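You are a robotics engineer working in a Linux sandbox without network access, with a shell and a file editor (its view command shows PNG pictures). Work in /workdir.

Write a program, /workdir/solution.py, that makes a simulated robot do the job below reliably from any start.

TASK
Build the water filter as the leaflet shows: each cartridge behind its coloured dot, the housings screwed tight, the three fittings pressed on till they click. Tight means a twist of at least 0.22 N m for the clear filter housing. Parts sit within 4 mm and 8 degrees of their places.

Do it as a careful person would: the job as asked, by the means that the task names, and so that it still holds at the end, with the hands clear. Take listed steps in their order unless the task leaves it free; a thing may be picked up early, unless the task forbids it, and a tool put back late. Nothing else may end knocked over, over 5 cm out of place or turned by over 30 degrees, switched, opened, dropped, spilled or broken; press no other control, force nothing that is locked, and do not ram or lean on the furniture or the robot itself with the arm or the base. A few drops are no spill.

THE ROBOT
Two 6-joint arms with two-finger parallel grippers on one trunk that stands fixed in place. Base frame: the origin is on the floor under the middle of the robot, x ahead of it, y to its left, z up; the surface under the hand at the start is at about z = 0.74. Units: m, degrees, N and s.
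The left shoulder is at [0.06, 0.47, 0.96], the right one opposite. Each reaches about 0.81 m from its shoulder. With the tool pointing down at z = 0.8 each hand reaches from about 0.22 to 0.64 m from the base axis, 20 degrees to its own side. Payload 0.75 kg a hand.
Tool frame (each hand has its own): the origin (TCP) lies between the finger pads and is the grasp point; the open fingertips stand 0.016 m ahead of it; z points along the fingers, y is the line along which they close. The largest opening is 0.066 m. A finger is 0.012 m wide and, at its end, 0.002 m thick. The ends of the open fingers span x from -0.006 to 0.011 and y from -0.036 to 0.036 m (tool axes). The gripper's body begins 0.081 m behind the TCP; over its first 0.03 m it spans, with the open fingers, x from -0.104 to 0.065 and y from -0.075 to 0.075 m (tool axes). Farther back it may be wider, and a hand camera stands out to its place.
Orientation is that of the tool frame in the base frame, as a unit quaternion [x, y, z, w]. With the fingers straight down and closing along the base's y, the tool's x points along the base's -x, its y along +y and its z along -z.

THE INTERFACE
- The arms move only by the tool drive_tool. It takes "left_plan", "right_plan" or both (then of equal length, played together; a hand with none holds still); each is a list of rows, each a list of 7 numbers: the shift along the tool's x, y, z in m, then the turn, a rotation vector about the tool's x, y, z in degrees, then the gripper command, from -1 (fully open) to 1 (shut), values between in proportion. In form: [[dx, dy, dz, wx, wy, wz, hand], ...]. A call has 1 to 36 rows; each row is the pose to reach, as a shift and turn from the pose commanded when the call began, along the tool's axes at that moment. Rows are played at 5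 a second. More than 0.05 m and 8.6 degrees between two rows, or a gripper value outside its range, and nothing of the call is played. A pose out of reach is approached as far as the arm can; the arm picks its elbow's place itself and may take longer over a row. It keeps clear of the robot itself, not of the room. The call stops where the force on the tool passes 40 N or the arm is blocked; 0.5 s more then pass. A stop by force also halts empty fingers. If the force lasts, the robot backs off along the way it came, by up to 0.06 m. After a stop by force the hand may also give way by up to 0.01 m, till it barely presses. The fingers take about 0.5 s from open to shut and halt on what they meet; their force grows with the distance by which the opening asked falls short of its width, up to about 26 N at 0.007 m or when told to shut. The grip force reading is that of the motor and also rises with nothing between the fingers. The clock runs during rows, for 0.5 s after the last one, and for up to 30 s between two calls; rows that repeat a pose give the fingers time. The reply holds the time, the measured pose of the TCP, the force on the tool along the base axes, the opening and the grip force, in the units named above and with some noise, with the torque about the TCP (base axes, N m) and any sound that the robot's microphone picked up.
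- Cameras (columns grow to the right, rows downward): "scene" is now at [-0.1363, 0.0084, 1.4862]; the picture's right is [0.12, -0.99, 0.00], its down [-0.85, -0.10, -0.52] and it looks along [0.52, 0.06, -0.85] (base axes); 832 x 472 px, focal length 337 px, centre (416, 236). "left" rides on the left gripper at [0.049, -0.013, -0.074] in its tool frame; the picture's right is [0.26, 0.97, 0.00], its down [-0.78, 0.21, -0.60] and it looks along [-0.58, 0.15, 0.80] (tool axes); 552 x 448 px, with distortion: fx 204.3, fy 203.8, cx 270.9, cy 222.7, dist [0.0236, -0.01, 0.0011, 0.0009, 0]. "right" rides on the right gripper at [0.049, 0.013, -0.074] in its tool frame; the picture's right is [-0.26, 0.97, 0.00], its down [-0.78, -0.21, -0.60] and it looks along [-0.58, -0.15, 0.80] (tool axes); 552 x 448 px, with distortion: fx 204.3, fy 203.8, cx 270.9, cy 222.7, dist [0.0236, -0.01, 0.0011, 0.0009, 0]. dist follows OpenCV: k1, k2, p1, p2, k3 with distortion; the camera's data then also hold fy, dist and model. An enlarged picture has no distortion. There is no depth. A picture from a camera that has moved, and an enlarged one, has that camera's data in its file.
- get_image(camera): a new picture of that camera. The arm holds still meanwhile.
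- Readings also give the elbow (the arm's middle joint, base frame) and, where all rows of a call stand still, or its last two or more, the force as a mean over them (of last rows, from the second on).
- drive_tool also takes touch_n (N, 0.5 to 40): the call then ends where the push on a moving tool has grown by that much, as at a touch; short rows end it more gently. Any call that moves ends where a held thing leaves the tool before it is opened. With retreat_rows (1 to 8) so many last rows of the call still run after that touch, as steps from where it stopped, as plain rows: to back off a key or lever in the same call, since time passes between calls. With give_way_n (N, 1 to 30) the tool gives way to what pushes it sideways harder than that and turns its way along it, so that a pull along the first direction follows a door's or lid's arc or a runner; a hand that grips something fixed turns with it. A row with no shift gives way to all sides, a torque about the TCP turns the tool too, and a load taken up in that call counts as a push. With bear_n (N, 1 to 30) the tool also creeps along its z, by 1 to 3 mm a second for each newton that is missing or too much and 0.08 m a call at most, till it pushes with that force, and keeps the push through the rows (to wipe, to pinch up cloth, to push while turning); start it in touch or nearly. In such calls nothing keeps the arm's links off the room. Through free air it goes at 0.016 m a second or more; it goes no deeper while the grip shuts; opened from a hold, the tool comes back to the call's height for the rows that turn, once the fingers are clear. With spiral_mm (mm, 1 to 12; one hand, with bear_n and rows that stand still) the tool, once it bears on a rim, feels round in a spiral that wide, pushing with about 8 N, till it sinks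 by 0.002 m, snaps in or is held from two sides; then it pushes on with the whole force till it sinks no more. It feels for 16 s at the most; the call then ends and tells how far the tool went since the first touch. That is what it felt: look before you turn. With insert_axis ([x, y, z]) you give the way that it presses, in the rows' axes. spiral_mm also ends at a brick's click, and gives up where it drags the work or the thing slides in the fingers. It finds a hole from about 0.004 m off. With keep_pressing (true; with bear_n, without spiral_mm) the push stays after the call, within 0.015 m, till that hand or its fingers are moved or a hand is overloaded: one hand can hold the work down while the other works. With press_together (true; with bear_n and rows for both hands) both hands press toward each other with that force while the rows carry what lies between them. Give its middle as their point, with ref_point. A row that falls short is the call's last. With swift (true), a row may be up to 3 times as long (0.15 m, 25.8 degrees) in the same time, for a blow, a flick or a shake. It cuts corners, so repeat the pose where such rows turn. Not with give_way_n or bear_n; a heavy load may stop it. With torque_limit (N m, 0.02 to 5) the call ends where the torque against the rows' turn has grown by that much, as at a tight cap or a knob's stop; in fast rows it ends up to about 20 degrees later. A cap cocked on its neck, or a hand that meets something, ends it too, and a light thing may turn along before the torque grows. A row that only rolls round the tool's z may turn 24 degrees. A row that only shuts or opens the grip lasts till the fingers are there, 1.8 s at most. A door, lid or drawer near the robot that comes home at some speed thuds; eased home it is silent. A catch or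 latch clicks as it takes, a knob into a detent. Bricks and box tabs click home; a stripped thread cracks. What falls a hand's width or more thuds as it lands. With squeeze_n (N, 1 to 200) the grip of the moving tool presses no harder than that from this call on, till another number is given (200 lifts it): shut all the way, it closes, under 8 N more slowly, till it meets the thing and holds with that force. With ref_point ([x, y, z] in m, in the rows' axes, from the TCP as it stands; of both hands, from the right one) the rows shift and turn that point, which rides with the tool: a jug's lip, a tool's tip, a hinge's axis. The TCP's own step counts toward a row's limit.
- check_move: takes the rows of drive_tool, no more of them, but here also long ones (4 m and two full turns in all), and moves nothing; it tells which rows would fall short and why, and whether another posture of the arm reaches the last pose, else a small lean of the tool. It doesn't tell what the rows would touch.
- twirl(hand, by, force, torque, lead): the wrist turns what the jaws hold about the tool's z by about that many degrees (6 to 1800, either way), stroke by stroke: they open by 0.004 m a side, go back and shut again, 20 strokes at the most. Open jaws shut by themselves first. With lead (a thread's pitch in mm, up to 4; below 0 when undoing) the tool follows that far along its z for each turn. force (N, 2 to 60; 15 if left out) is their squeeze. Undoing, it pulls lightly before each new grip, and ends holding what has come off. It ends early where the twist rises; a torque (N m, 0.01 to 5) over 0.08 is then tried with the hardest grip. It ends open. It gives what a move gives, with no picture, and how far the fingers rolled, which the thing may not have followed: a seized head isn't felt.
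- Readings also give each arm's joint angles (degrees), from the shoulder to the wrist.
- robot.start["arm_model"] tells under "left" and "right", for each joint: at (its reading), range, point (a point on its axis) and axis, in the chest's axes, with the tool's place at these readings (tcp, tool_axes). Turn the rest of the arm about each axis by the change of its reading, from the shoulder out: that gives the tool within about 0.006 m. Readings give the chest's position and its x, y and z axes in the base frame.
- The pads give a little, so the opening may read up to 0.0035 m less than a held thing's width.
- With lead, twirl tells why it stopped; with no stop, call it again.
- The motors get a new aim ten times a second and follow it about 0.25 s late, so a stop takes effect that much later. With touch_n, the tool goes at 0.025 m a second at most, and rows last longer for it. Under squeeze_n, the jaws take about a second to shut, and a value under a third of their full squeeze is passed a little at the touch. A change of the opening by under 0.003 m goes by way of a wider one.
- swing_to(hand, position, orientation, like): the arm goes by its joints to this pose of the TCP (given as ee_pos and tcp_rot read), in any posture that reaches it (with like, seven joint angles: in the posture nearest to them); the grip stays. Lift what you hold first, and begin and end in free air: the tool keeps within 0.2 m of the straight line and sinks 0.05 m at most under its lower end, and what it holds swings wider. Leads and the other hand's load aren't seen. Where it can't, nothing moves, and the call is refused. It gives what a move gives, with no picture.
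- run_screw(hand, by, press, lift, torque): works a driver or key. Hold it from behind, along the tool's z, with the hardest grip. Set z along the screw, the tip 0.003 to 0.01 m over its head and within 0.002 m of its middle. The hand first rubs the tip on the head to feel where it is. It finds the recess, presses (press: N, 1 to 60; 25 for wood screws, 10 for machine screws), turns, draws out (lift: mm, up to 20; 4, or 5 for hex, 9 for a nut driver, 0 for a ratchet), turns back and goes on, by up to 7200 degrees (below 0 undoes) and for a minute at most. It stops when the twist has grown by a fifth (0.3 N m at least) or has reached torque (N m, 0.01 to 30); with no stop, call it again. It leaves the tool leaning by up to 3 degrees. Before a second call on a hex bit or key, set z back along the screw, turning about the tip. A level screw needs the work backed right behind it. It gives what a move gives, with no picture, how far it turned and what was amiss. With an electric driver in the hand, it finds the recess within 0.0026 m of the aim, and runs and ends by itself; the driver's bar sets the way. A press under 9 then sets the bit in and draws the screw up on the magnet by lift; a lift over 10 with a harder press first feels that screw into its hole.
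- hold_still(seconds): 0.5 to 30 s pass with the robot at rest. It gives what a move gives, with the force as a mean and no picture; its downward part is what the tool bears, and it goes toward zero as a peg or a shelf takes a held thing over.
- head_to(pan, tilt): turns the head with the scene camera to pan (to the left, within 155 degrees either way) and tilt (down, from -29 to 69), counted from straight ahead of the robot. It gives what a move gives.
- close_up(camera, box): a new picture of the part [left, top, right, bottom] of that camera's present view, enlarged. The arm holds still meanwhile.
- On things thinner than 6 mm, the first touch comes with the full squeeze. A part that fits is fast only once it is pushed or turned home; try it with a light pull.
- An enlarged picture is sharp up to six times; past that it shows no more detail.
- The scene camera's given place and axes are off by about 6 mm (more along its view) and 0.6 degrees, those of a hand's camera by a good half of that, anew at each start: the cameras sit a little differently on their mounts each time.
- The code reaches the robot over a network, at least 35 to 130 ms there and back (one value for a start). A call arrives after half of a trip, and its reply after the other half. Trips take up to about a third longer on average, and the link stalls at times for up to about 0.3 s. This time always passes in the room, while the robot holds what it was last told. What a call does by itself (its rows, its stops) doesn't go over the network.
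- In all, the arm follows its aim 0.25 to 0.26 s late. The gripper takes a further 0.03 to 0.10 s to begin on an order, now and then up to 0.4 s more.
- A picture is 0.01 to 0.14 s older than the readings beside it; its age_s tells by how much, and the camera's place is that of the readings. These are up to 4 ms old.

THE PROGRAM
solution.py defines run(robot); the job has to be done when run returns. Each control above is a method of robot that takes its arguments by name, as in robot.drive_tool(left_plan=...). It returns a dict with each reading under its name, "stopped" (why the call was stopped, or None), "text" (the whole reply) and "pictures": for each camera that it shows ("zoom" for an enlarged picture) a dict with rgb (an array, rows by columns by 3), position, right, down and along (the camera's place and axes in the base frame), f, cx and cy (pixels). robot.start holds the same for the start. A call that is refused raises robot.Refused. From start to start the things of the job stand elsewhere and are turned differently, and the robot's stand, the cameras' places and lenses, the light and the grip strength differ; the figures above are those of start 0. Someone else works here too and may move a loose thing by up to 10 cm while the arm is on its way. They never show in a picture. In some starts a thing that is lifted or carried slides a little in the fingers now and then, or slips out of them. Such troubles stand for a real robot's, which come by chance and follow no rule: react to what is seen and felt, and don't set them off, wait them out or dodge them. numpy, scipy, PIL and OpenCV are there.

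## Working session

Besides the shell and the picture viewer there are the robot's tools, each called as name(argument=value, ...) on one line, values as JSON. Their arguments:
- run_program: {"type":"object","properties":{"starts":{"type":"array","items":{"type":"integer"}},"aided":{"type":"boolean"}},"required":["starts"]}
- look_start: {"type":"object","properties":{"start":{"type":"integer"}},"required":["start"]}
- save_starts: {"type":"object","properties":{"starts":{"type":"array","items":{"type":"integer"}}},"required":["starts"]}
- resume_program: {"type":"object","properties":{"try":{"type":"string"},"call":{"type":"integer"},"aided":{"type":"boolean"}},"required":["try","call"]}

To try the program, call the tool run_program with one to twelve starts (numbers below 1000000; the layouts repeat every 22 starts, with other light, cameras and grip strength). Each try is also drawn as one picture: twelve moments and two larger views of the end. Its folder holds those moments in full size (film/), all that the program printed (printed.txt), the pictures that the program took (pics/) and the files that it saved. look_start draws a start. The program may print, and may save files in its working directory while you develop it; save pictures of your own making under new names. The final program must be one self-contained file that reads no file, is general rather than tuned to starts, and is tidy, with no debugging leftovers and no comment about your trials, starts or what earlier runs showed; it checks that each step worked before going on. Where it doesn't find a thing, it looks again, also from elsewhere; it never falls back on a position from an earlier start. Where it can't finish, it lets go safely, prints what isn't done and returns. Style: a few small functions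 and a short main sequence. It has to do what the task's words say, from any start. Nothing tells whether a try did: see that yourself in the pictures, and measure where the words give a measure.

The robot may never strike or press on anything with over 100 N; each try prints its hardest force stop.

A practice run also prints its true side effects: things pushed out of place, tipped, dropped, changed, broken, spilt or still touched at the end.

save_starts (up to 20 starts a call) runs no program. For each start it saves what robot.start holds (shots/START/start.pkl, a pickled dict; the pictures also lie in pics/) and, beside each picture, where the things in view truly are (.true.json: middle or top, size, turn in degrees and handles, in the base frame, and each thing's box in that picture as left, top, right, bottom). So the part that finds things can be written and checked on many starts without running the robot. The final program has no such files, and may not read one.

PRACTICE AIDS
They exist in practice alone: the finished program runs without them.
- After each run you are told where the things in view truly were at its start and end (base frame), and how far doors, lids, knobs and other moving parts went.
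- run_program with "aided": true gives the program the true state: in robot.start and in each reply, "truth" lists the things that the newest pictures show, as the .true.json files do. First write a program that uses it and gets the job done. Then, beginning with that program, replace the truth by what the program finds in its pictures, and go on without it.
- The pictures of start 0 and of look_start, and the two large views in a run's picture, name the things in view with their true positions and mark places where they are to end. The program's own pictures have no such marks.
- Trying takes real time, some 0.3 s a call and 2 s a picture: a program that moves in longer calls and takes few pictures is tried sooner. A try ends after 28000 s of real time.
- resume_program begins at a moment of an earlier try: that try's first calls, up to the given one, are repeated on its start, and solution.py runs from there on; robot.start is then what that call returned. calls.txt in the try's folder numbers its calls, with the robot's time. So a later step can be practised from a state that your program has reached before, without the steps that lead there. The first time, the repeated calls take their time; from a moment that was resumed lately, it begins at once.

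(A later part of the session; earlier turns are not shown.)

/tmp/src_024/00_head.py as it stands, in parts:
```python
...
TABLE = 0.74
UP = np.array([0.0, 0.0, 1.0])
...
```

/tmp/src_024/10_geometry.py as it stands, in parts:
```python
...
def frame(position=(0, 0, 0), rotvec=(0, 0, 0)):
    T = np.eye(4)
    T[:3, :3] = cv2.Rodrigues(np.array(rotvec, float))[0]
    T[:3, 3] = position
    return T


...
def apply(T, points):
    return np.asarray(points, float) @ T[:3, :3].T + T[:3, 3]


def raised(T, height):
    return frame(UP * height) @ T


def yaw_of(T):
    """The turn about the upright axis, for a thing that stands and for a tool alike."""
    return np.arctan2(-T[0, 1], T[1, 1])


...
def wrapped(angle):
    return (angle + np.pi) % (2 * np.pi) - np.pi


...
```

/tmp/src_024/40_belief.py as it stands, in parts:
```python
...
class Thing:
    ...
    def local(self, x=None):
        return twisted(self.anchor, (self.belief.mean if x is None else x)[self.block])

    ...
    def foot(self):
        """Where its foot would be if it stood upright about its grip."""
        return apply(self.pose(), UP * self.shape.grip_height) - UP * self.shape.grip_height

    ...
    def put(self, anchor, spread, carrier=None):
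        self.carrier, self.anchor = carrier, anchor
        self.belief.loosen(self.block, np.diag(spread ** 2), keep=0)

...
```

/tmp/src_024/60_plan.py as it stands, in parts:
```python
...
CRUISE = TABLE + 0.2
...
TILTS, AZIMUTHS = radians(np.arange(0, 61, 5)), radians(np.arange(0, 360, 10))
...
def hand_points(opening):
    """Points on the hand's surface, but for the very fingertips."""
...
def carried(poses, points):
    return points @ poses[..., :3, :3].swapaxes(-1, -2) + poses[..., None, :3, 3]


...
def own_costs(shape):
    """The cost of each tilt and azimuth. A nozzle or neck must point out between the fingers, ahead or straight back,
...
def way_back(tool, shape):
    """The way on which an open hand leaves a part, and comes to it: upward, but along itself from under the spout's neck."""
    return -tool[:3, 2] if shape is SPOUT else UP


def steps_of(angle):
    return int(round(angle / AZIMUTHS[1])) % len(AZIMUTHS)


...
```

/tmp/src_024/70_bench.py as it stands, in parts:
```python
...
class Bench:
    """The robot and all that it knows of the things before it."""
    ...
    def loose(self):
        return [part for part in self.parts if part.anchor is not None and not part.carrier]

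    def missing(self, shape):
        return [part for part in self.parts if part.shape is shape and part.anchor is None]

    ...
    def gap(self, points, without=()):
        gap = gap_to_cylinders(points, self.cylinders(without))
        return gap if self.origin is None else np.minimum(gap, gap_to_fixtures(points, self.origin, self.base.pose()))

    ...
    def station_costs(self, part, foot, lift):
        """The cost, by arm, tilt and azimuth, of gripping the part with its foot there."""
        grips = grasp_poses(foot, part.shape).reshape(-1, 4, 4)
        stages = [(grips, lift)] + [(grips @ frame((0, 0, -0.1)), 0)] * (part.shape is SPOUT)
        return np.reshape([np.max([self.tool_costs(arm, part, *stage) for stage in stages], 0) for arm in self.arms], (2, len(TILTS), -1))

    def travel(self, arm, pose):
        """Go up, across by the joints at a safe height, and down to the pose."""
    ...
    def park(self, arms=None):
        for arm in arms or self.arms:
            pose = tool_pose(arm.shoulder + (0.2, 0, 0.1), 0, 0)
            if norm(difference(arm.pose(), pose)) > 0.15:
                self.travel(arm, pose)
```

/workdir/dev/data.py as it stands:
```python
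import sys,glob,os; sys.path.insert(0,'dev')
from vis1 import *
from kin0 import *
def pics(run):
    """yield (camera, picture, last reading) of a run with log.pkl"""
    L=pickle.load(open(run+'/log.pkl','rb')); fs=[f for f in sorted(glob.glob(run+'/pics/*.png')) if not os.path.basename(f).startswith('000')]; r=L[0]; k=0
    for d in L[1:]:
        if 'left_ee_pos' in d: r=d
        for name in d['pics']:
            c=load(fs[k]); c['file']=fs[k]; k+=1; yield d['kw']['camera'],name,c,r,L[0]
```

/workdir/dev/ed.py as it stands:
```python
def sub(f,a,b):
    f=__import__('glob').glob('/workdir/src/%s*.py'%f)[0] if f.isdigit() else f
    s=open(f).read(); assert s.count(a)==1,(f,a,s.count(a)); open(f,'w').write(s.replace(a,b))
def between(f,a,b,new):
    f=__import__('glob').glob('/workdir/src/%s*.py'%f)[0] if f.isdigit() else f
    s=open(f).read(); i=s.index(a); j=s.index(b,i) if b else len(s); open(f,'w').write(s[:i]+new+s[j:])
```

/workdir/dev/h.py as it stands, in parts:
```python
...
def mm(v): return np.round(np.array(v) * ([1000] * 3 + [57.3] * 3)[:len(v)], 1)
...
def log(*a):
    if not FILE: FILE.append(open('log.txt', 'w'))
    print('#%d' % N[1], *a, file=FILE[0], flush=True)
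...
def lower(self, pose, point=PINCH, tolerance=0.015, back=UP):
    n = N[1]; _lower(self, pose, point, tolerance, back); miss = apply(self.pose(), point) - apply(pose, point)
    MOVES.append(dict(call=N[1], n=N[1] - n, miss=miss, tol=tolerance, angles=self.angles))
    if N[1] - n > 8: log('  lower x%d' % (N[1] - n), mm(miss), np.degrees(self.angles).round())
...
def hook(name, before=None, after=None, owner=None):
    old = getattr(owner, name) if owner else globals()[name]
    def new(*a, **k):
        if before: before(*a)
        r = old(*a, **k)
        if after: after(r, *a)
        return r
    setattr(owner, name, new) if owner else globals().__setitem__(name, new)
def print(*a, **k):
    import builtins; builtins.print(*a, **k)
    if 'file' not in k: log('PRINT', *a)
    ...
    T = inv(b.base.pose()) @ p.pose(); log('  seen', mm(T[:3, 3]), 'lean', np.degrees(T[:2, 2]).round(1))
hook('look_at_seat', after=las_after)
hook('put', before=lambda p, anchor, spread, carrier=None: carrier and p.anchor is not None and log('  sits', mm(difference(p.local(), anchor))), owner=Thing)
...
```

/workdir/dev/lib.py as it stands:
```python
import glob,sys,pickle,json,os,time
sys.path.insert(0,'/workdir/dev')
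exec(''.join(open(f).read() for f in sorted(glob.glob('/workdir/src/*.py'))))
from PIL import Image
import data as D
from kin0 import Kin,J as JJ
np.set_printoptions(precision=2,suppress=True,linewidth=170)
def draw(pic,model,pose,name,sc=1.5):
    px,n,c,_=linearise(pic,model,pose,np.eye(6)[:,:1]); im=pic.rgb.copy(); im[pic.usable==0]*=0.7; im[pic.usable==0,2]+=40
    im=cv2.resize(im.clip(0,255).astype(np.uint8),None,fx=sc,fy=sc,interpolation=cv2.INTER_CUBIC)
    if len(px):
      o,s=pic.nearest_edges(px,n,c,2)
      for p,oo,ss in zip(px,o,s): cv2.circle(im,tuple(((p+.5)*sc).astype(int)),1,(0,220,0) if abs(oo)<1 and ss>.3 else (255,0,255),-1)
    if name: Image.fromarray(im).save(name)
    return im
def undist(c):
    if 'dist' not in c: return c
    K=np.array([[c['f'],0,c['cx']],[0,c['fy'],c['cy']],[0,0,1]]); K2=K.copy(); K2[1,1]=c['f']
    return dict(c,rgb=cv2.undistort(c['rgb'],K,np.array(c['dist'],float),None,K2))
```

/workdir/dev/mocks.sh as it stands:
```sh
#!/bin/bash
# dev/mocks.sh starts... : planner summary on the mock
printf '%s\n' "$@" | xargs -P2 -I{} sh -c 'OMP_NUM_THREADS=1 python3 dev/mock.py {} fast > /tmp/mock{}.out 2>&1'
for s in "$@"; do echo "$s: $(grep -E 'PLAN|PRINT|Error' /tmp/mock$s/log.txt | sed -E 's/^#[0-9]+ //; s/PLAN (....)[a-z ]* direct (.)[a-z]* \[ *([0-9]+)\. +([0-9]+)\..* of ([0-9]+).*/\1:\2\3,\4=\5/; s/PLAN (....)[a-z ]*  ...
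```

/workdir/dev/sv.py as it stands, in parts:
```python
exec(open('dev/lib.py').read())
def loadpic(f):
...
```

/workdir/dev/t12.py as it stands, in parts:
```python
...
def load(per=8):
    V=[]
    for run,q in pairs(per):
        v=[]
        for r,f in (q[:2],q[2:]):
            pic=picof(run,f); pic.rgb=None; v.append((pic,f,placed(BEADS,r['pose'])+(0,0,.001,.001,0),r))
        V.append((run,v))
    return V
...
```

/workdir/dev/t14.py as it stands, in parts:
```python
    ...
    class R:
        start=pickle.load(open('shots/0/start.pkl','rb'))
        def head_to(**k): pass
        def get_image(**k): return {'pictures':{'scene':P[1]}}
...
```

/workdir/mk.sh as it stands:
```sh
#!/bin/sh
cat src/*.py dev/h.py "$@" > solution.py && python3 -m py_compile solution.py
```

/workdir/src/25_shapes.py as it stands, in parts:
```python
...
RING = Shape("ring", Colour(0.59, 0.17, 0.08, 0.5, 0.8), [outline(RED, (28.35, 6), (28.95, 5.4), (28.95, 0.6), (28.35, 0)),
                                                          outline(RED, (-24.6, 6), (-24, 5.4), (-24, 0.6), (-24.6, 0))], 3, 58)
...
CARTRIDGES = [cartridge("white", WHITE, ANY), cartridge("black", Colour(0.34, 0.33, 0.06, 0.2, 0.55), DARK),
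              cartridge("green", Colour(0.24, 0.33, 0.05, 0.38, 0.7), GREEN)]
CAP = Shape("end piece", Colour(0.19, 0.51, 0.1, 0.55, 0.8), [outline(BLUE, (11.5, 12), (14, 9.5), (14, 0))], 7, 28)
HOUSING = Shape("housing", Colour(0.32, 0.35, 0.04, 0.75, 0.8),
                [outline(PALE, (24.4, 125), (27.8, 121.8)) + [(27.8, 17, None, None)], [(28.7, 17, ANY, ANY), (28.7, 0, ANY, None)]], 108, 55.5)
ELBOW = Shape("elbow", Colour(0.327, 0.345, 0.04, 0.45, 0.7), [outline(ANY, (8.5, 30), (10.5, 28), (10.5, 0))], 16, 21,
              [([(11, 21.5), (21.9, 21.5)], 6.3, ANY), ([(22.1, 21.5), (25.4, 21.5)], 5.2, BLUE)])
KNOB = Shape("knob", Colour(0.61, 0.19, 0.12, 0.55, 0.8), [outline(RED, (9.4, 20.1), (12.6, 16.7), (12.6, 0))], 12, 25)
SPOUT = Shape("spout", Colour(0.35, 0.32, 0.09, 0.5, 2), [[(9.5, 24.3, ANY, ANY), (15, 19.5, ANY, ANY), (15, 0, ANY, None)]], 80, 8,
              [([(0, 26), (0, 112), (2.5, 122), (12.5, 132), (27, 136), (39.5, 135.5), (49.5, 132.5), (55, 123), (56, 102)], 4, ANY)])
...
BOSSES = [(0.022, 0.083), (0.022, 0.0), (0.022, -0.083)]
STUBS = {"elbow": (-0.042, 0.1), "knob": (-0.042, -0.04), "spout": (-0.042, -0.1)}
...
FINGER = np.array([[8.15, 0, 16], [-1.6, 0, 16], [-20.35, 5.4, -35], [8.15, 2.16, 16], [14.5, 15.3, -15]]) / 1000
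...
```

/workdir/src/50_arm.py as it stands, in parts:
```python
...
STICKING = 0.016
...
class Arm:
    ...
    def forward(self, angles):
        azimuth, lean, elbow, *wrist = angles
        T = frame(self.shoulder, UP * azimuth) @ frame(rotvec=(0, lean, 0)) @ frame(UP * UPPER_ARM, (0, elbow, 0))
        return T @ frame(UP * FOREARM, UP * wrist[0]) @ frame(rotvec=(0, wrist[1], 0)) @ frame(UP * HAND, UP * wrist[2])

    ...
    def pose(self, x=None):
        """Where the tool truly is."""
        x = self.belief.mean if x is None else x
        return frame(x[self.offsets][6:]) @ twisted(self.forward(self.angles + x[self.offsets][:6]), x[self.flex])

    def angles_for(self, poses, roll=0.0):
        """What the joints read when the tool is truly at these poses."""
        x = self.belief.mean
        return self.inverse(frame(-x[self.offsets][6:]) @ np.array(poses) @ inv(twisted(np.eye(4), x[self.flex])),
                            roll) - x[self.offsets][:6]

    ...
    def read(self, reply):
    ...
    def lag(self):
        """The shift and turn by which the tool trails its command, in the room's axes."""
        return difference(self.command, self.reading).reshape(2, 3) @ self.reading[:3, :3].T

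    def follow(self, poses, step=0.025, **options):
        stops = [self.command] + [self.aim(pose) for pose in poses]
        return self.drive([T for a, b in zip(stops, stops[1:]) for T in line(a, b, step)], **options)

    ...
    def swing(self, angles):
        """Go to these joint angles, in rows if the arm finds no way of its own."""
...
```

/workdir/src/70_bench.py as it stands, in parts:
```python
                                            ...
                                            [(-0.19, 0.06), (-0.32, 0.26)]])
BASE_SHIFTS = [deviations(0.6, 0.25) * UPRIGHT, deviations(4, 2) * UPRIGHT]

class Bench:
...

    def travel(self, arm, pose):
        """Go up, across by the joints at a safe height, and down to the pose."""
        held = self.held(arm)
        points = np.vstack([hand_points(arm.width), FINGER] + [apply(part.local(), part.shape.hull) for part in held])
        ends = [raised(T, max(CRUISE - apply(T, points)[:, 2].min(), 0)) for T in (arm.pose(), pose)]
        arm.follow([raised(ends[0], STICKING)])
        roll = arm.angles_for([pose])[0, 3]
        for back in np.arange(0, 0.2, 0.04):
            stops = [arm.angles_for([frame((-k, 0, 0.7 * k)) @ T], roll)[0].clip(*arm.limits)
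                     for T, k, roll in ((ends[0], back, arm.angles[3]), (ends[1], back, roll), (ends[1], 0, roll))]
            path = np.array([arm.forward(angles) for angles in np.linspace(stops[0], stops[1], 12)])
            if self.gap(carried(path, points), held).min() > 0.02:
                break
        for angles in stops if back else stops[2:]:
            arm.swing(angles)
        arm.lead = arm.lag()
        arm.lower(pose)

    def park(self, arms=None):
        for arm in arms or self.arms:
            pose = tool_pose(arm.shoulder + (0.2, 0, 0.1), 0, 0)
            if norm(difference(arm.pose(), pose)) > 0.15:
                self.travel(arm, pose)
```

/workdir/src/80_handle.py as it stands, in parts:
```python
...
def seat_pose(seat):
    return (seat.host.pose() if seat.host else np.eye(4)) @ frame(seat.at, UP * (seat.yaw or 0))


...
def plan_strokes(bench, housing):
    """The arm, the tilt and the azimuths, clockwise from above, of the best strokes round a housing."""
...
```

```bash
cd /workdir; cat > /tmp/e.py <<'EOF'
exec(open('dev/ed.py').read())
between('70','    def travel(','    def park(','''    def travel(self, arm, pose):
        """Go up, across by the joints, and down to the pose. A part is carried no higher than it needs to be."""
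        held = self.held(arm)
        points = np.vstack([hand_points(arm.width), FINGER] + [apply(part.local(), part.shape.hull) for part in held])
        rolls = arm.angles[3], arm.angles_for([pose])[0, 3]
        for height, back in LOW_ROUTES * bool(held) + HIGH_ROUTES:
            ends = [raised(T, max(height - apply(T, points)[:, 2].min(), least)) for T, least in ((arm.pose(), 0), (pose, 0.02))]
            stops = [arm.angles_for([frame((-k, 0, 0.7 * k)) @ ends[end]], rolls[end])[0].clip(*arm.limits)
                     for end, k in ((0, back), (1, back), (1, 0))]
            path = np.array([arm.forward(angles) for angles in np.linspace(stops[0], stops[1], 20)])
            if self.gap(carried(path, points), held).min() > (0.03 if height < CRUISE else 0.02):
                break
        arm.follow([raised(ends[0], STICKING)])
        for angles in stops if back else stops[2:]:
            arm.swing(angles)
        arm.lead = arm.lag()
        arm.lower(pose)

''')
sub('70','''BASE_SHIFTS =''','''LOW_ROUTES = [(TABLE + height, 0) for height in (0.07, 0.1, 0.135, 0.17)]
HIGH_ROUTES = [(CRUISE, back) for back in np.arange(0, 0.2, 0.04)]
BASE_SHIFTS =''')
sub('dev/h.py','''hook('look_at_seat\'''','''def swing_before(a, angles): LAST['low'] = a.pose()[2, 3]
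def swing_after(r, a, angles):
    for p in LAST['b'].held(a): log('  carried', p.shape.name, 'foot at %.0f' % (1000 * (p.pose()[2, 3] - TABLE)), 'sag %.0f' % (1000 * (a.command - a.reading)[2, 3]))
hook('swing', swing_before, swing_after, Arm)
hook('look_at_seat\'''')
EOF
python3 /tmp/e.py; ./mk.sh dev/none.py && dev/mocks.sh 0 9 3 16 | cut -c1-60; for s in 0 9 3 16; do grep carried /tmp/mock$s/log.txt | sed -E 's/.*carried (....).* foot at ([0-9]+).*/\1\2/' | tr '\n' ' '; echo; tail -1 /tmp/mock$s.out; done
```

```text
0: ring:l15,300=4 ring:l0,320=4 ring:l40,60=8 blac:l20,60=2 
9: ring:r30,120=6 ring:l30,40=7 ring>l14 ring:r25,60=6 blac:
3: ring:r20,120=5 ring:r30,70=7 ring:r30,60=8 blac:r45,50=5 
16: ring:l30,50=6 ring:l15,300=4 ring:l45,310=12 blac:l30,27
ring97 ring97 ring171 blac100 whit100 gree228 gree167 gree133 end 186 end 186 end 186 hous192 hous206 hous256 hous200 hous228 hous228 hous138 elbo135 elbo200 knob200 spou200 
The water filter is built.
ring101 ring136 ring136 ring136 blac135 whit100 gree70 gree144 end 200 end 200 end 200 hous200 hous70 hous200 hous228 hous228 hous153 elbo170 elbo200 knob200 spou200 
The water filter is built.
ring101 ring97 ring171 blac135 whit135 gree70 gree148 end 186 end 186 hous192 hous200 hous191 knob135 spou70 spou70 spou70 spou70 knob200 spou200 
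The water filter is built.
ring136 ring97 ring136 blac113 whit97 gree256 gree256 gree127 end 200 end 186 end 186 hous228 hous228 hous135 hous182 hous256 hous200 hous193 elbo170 elbo200 knob200 spou200 
The water filter is built.
```

```bash
cd /workdir; grep -E "PLAN|PRINT|STEP" /tmp/mock3/log.txt | tail -32 | cut -c1-170; ls shots; ls runs | grep 018
```

```text
#222 STEP 6 install end piece real 12 s
#225 PLAN end piece direct right [ 25.  50. 340.] [463. -37. 740.] pick cost 1.5 of 5.7
#248 STEP 7 install end piece real 13 s
#251 PLAN end piece direct right [ 40.  60. 340.] [537.  34. 740.] pick cost 5.8 of 11.1
#274 STEP 8 install end piece real 13 s
#307 PRINT setback: no end piece is to be seen
#340 PRINT setback: no end piece is to be seen
#371 PRINT setback: no end piece is to be seen
#402 PRINT setback: no end piece is to be seen
#433 PRINT setback: no end piece is to be seen
#433 PRINT DEV SKIP the end piece is not in place
#433 STEP 9 install housing real 15 s
#433 PLAN housing direct right [30.  0. 30.] [ 617. -435.  740.] pick cost 0.5 of 3.3
#457 STEP 10 screw housing real 17 s
#470 STEP 11 install housing real 17 s
#473 PLAN housing direct right [ 45.  80. 330.] [ 585. -311.  740.] pick cost 0.7 of 7.2
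#497 STEP 12 screw housing real 18 s
#512 STEP 13 install housing real 18 s
#517 PLAN housing direct right [20. 30. 10.] [ 458. -246.  740.] pick cost 0.4 of 2.6
#541 STEP 14 screw housing real 19 s
#554 STEP 15 install elbow real 20 s
#557 PLAN knob RELAY [ 598.9 -425.9  740. ] right [  0.  40. 320.] [ 395. -171.  740.] pick cost 0.2 of 2.9
#578 PLAN spout RELAY [ 379.7 -398.2  740. ] right [ 0. 10.  0.] [ 407.7 -357.1  740. ] pick cost 0.3 of 1.7
#599 PLAN spout RELAY [ 379.7 -398.2  740. ] right [ 0. 10.  0.] [ 379.7 -398.2  740. ] pick cost 0.4 of 1.9
#620 PLAN spout RELAY [ 379.7 -398.2  740. ] right [ 0. 10.  0.] [ 379.7 -398.2  740. ] pick cost 0.4 of 1.9
#641 PLAN spout RELAY [ 379.7 -398.2  740. ] right [ 0. 10.  0.] [ 379.7 -398.2  740. ] pick cost 0.4 of 1.9
#659 PRINT DEV SKIP the elbow is not in place
#663 STEP 16 install knob real 81 s
#663 PLAN knob direct right [ 35. 300.  30.] [ 598.9 -425.9  740. ] pick cost 1.0 of 4.4
#685 STEP 17 install spout real 82 s
#688 PLAN spout direct right [  50.   70. -100.] [ 379.7 -398.2  740. ] pick cost 1.8 of 6.0
#710 PRINT The water filter is built.
0
1
10
11
12
13
14
15
16
17
18
19
2
3
4
5
6
7
8
9
018_start22
018_start23
018_start24
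018_start25
018_start26
018_start27
018_start28
018_start29
018_start30
018_start31
018_start32
018_start39
```

```bash
cd /workdir; cat > /tmp/dbg.py <<'EOF'
_plan0 = plan
def plan(bench, parts, seat):
    if seat.shape is ELBOW:
        goal = seat_pose(seat); p = parts[0]
        t = bench.station_costs(p, goal[:3, 3], seat.clearance + 0.02); own = np.roll(own_costs(ELBOW), steps_of(yaw_of(goal)), 1)
        for a in (0, 1):
            print('arm', a); 
            for k in range(6, 13): print('%2d' % (k * 5), ' '.join('%3.0f' % min(v, 999) if np.isfinite(v) else '  .' for v in np.roll(t[a, k], 12)[:25]), '|', ''.join('x' if np.isfinite(v) else '.' for v in np.roll(own[k], 12)[:25]))
        print([(q.shape.name, mm(q.foot()[:2])) for q in bench.loose()])
        raise SystemExit
    return _plan0(bench, parts, seat)
EOF
./mk.sh /tmp/dbg.py; python3 dev/mock.py 3 fast 2>&1 | tail -18 | cut -c1-200
```

```text
DEV SKIP the end piece is not in place
arm 0
30   .   .   .   .   .   .   .   8   8   .   .   .   .   .   .   .   .   .   .   .   .   .   .   .   . | ...x...............xxxxx.
35   .   .   .   .   .   6   5   3   3   3   5   .   .   .   .   .   .   .   .   .   .   .   .   .   . | ...x...............xxxxx.
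40   .   .   .   .   6   3   2   2   2   2   3   .   .   .   .   .   .   .   .   .   .   .   .   .   . | ...x...............xxxxx.
45   .   .   .   .   4   3   2   2   2   2   2   4   .   .   .   .   .   .   .   .   .   .   .   .   . | ...x...............xxxxx.
50   .   .   .   .   4   3   3   .   3   3   3   3   .   .   .   .   .   .   .   .   .   .   .   .   . | ...x..............xxxxxxx
55   .   .   .   .   4   4   4   .   .   4   3   3   .   .   .   .   .   .   .   .   .   .   .   .   . | ...x..............xxxxxxx
60   .   .   .   .   5   4   4   .   .   4   4   4   .   .   .   .   .   .   .   .   .   .   .   .   . | ...x..............xxxxxxx
arm 1
30   .   .   .   .   .   .   .   .   .   .   .   6   4   4   4   4   4   .   .   .   .   .   .   .   . | ...x...............xxxxx.
35   .   .   .   .   .   .   .   .   .   .   .   3   2   2   3   3   3   5   .   .   .   .   .   .   . | ...x...............xxxxx.
40   .   .   .   .   .   .   .   .   .   .   .   2   2   2   2   2   2   4   .   .   .   .   .   .   . | ...x...............xxxxx.
45   .   .   .   .   .   .   .   .   .   .   .   2   2   2   2   3   .   5   .   .   .   .   .   .   . | ...x...............xxxxx.
50   .   .   .   .   .   .   .   .   .   .   .   2   3   3   3   5   .   .   .   .   .   .   .   .   . | ...x..............xxxxxxx
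55   .   .   .   .   .   .   .   .   .   .   .   2   3   4   3   3   .   .   .   .   .   .   .   .   . | ...x..............xxxxxxx
60   .   .   .   .   .   .   .   .   .   .   .   2   4   3   3   3   .   4   .   .   .   .   .   .   . | ...x..............xxxxxxx
[('elbow', array([353.9,  60. ])), ('knob', array([ 395., -171.])), ('spout', array([ 407.7, -357.1]))]
```

```bash
cd /workdir; cat > /tmp/e.py <<'EOF'
exec(open('dev/ed.py').read())
between('60','def own_costs(','def way_back(','''def own_costs(shape):
    """The cost of each tilt and azimuth. A nozzle or neck must point out between the fingers, ahead or back,
    unless the fingers lean far enough to reach in under the neck."""
    tilts, angle = TILTS[:, None], abs(wrapped(AZIMUTHS))
    room = np.where((tilts > radians(38)) & (shape is SPOUT), radians(51) + tilts, radians(15.5) + 0.3 * tilts)
    aside = np.minimum(angle / room, (np.pi - angle) / radians(12)) * bool(shape.tubes)
    return tilts / 0.3 + np.where(aside > 1, np.inf, 3 * aside ** 4)


''')
EOF
python3 /tmp/e.py; cat > dev/t15.py <<'EOF'
# least cost at each seat over base positions
exec(open('dev/lib.py').read())
class R: start=pickle.load(open('shots/0/start.pkl','rb'))
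print(sorted((round(t['centre'][0],2),round(t['centre'][1],2)) for s in range(20) for t in json.load(open(f'shots/{s}/pics/000_scene.true.json'))['things'] if 'base' in t['name']))
for x in (.44,.5,.55,.59,.615):
  for y in (-.15,-.09,-.03,.03,.09):
    b=Bench(R); b.base.put(frame((x,y,TABLE)),np.zeros(6)); b.origin=b.base.pose(); out=[]
    def do(shape,at,yaw,clear):
        p=b.missing(shape)[0]; goal=b.base.pose()@frame(at,UP*(yaw or 0))
        c=b.station_costs(p,goal[:3,3],clear+.02)+np.roll(own_costs(shape),steps_of(yaw or 0),1); a,t,z=np.unravel_index(c.argmin(),c.shape)
        out.append('%s%s%.0f'%('lr'[a],'%d,%d='%(t*5,z*10) if shape.tubes else '',min(c.min(),99))); p.put(frame(at,UP*(yaw or 0)),np.zeros(6),b.base); return p
    for k in (1,0,2): do(RING,(*BOSSES[k],.028),None,.027)
    for k in (1,0,2): do(CARTRIDGES[k],(*BOSSES[k],.0435),None,.012)
    for k in (1,0,2): do(CAP,(*BOSSES[k],.138),None,.006)
    for k in (1,0,2):
        h=do(HOUSING,(*BOSSES[k],.0395),None,.111)
        try: a,t,z=plan_strokes(b,h); out.append('s%d'%((len(z)-1)*10))
        except Setback: out.append('sXX')
    for sh,yaw in ((ELBOW,np.pi/2),(KNOB,None),(SPOUT,-np.pi/2)): do(sh,(*STUBS[sh.name],.028),yaw,.012)
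    print(x,y,*out)
EOF
python3 dev/t15.py
```

```text
[(0.45, -0.01), (0.48, -0.04), (0.49, -0.09), (0.49, -0.09), (0.49, -0.04), (0.49, -0.04), (0.49, -0.04), (0.49, -0.02), (0.49, 0.01), (0.5, -0.13), (0.5, 0.05), (0.51, 0.04), (0.51, 0.08), (0.52, 0.01), (0.53, 0.03), (0.54, 0.03), (0.55, -0.04), (0.55, 0.01), (0.58, -0.14), (0.6, -0.09)]
0.44 -0.15 r2 r2 r2 r0 r1 r0 r2 r3 r2 r1 s100 r2 s100 r1 s100 l35,280=8 r4 r40,320=4
0.44 -0.09 r2 r3 r2 r1 r2 r0 r3 r4 r2 r1 s100 r3 s100 r1 s100 l60,270=8 r4 r40,320=4
0.44 -0.03 r3 l2 r2 r1 l1 r1 r4 l3 r3 r2 s100 l2 s100 r1 s100 l60,270=8 r4 r40,330=4
0.44 0.03 l3 l2 r2 l1 l1 r1 l4 l3 r3 l2 s100 l1 s100 r2 s100 l60,270=8 r4 r40,330=4
0.44 0.09 l2 l2 l3 l1 l0 l2 l3 l2 l4 l1 s100 l1 s100 l3 s100 l60,270=8 l4 l40,320=4
0.5 -0.15 r2 r3 r2 r1 r2 r0 r3 r4 r2 r2 s100 r3 s100 r1 s100 l40,280=8 r4 r40,320=4
0.5 -0.09 r3 r4 r2 r1 l3 r1 r4 r5 r3 r2 s100 l3 s80 r1 s100 l40,280=8 r4 r40,330=4
0.5 -0.03 r4 l3 r3 r2 l2 r1 r4 l4 r3 r3 s90 l3 s100 r2 s100 l60,280=8 r4 r40,330=4
0.5 0.03 l4 l3 r3 l2 l1 r2 l4 l3 r4 l3 s90 l2 s100 r3 s100 l60,270=7 r4 r40,330=4
0.5 0.09 l3 l2 l4 l1 l1 r3 l4 l3 l5 l2 s100 l1 s100 r3 s80 l55,270=7 l4 l40,320=4
0.55 -0.15 r3 r4 r2 r2 r3 r1 r4 r5 r3 r2 s100 r5 s50 r2 s100 l45,280=8 r4 r40,320=4
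0.55 -0.09 r4 l5 r3 r2 l3 r1 r4 r5 r3 r3 s90 l4 s70 r2 s100 l40,280=8 r4 r40,330=4
0.55 -0.03 r5 l4 r3 r3 l3 r2 r5 l5 r4 r4 s80 l3 s90 r3 s90 l60,270=7 r4 r40,330=4
0.55 0.03 l5 l3 r4 l3 l2 r3 l5 l4 r5 l4 s80 l3 s90 r3 s90 l55,270=7 r4 r40,340=4
0.55 0.09 l4 l3 r5 l2 l1 r3 l4 l3 l5 l3 s90 l2 s100 r4 s70 l55,270=7 l4 l40,320=4
0.59 -0.15 r4 r5 r3 r2 r5 r2 r4 r5 r4 r3 s100 r8 sXX r2 s100 l55,280=10 r4 r40,330=4
0.59 -0.09 r5 l7 r3 r3 l4 r2 r5 r6 r4 r4 s90 l5 s60 r3 s90 l60,270=8 r4 r40,330=4
0.59 -0.03 r6 l5 r4 r4 l3 r2 r6 l5 r5 r5 s60 l4 s80 r3 s80 l55,270=7 r4 r40,330=4
0.59 0.03 l6 l4 r5 l4 l2 r3 l6 l5 r5 l5 s60 l3 s80 r4 s80 l55,270=7 r5 r45,340=5
0.59 0.09 l5 l3 r7 l3 l2 r4 l5 l4 l6 l4 s90 l3 s90 r5 s60 l55,270=7 l4 l40,320=4
0.615 -0.15 r4 r7 r3 r3 r6 r2 r5 r6 r4 r4 s80 r9 sXX r3 s80 l0,0=99 r4 r40,330=4
0.615 -0.09 r5 l99 r4 r3 l5 r2 r5 r7 r4 r5 s70 l6 s40 r3 s70 l50,280=9 r4 r40,330=4
0.615 -0.03 r8 l6 r5 r4 l4 r3 r7 l6 r5 r7 s60 l4 s70 r4 s80 l55,270=7 r4 r40,340=4
0.615 0.03 l8 l5 r6 l4 l3 r4 l7 l5 r6 l7 s60 l4 s80 r4 s70 l55,270=7 r5 r50,350=5
0.615 0.09 l5 l4 l99 l3 l2 r5 l5 l4 l7 l5 s70 l3 s70 r6 s40 l55,270=7 l4 l45,320=4
```

```bash
cd /workdir; ./mk.sh dev/none.py && dev/mocks.sh 3 17 | cut -c1-400; cp -r src /tmp/src_027
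```

```text
3: ring:r20,120=5 ring:r30,70=7 ring:r30,60=8 blac:r45,50=5 whit:l60,10=8 gree>l8 gree:r15,50=1 end :r25,50=5 end :r40,60=11 PRINT setback: no end piece is to be seen PRINT setback: no end piece is to be seen PRINT setback: no end piece is to be seen PRINT setback: no end piece is to be seen PRINT setback: no end piece is to be seen PRINT DEV SKIP the end piece is not in place hous:r30,0=3 hous:r4
17: ring:r35,350=7 ring:r45,20=13 ring:r50,60=13 blac:r50,40=7 whit:l50,20=6 gree>l8 gree:r25,50=2 end :r35,320=6 end :r50,320=8 PRINT setback: no end piece is to be seen PRINT setback: no end piece is to be seen PRINT setback: no end piece is to be seen PRINT setback: no end piece is to be seen PRINT setback: no end piece is to be seen PRINT DEV SKIP the end piece is not in place hous:r40,80=4 ho
```

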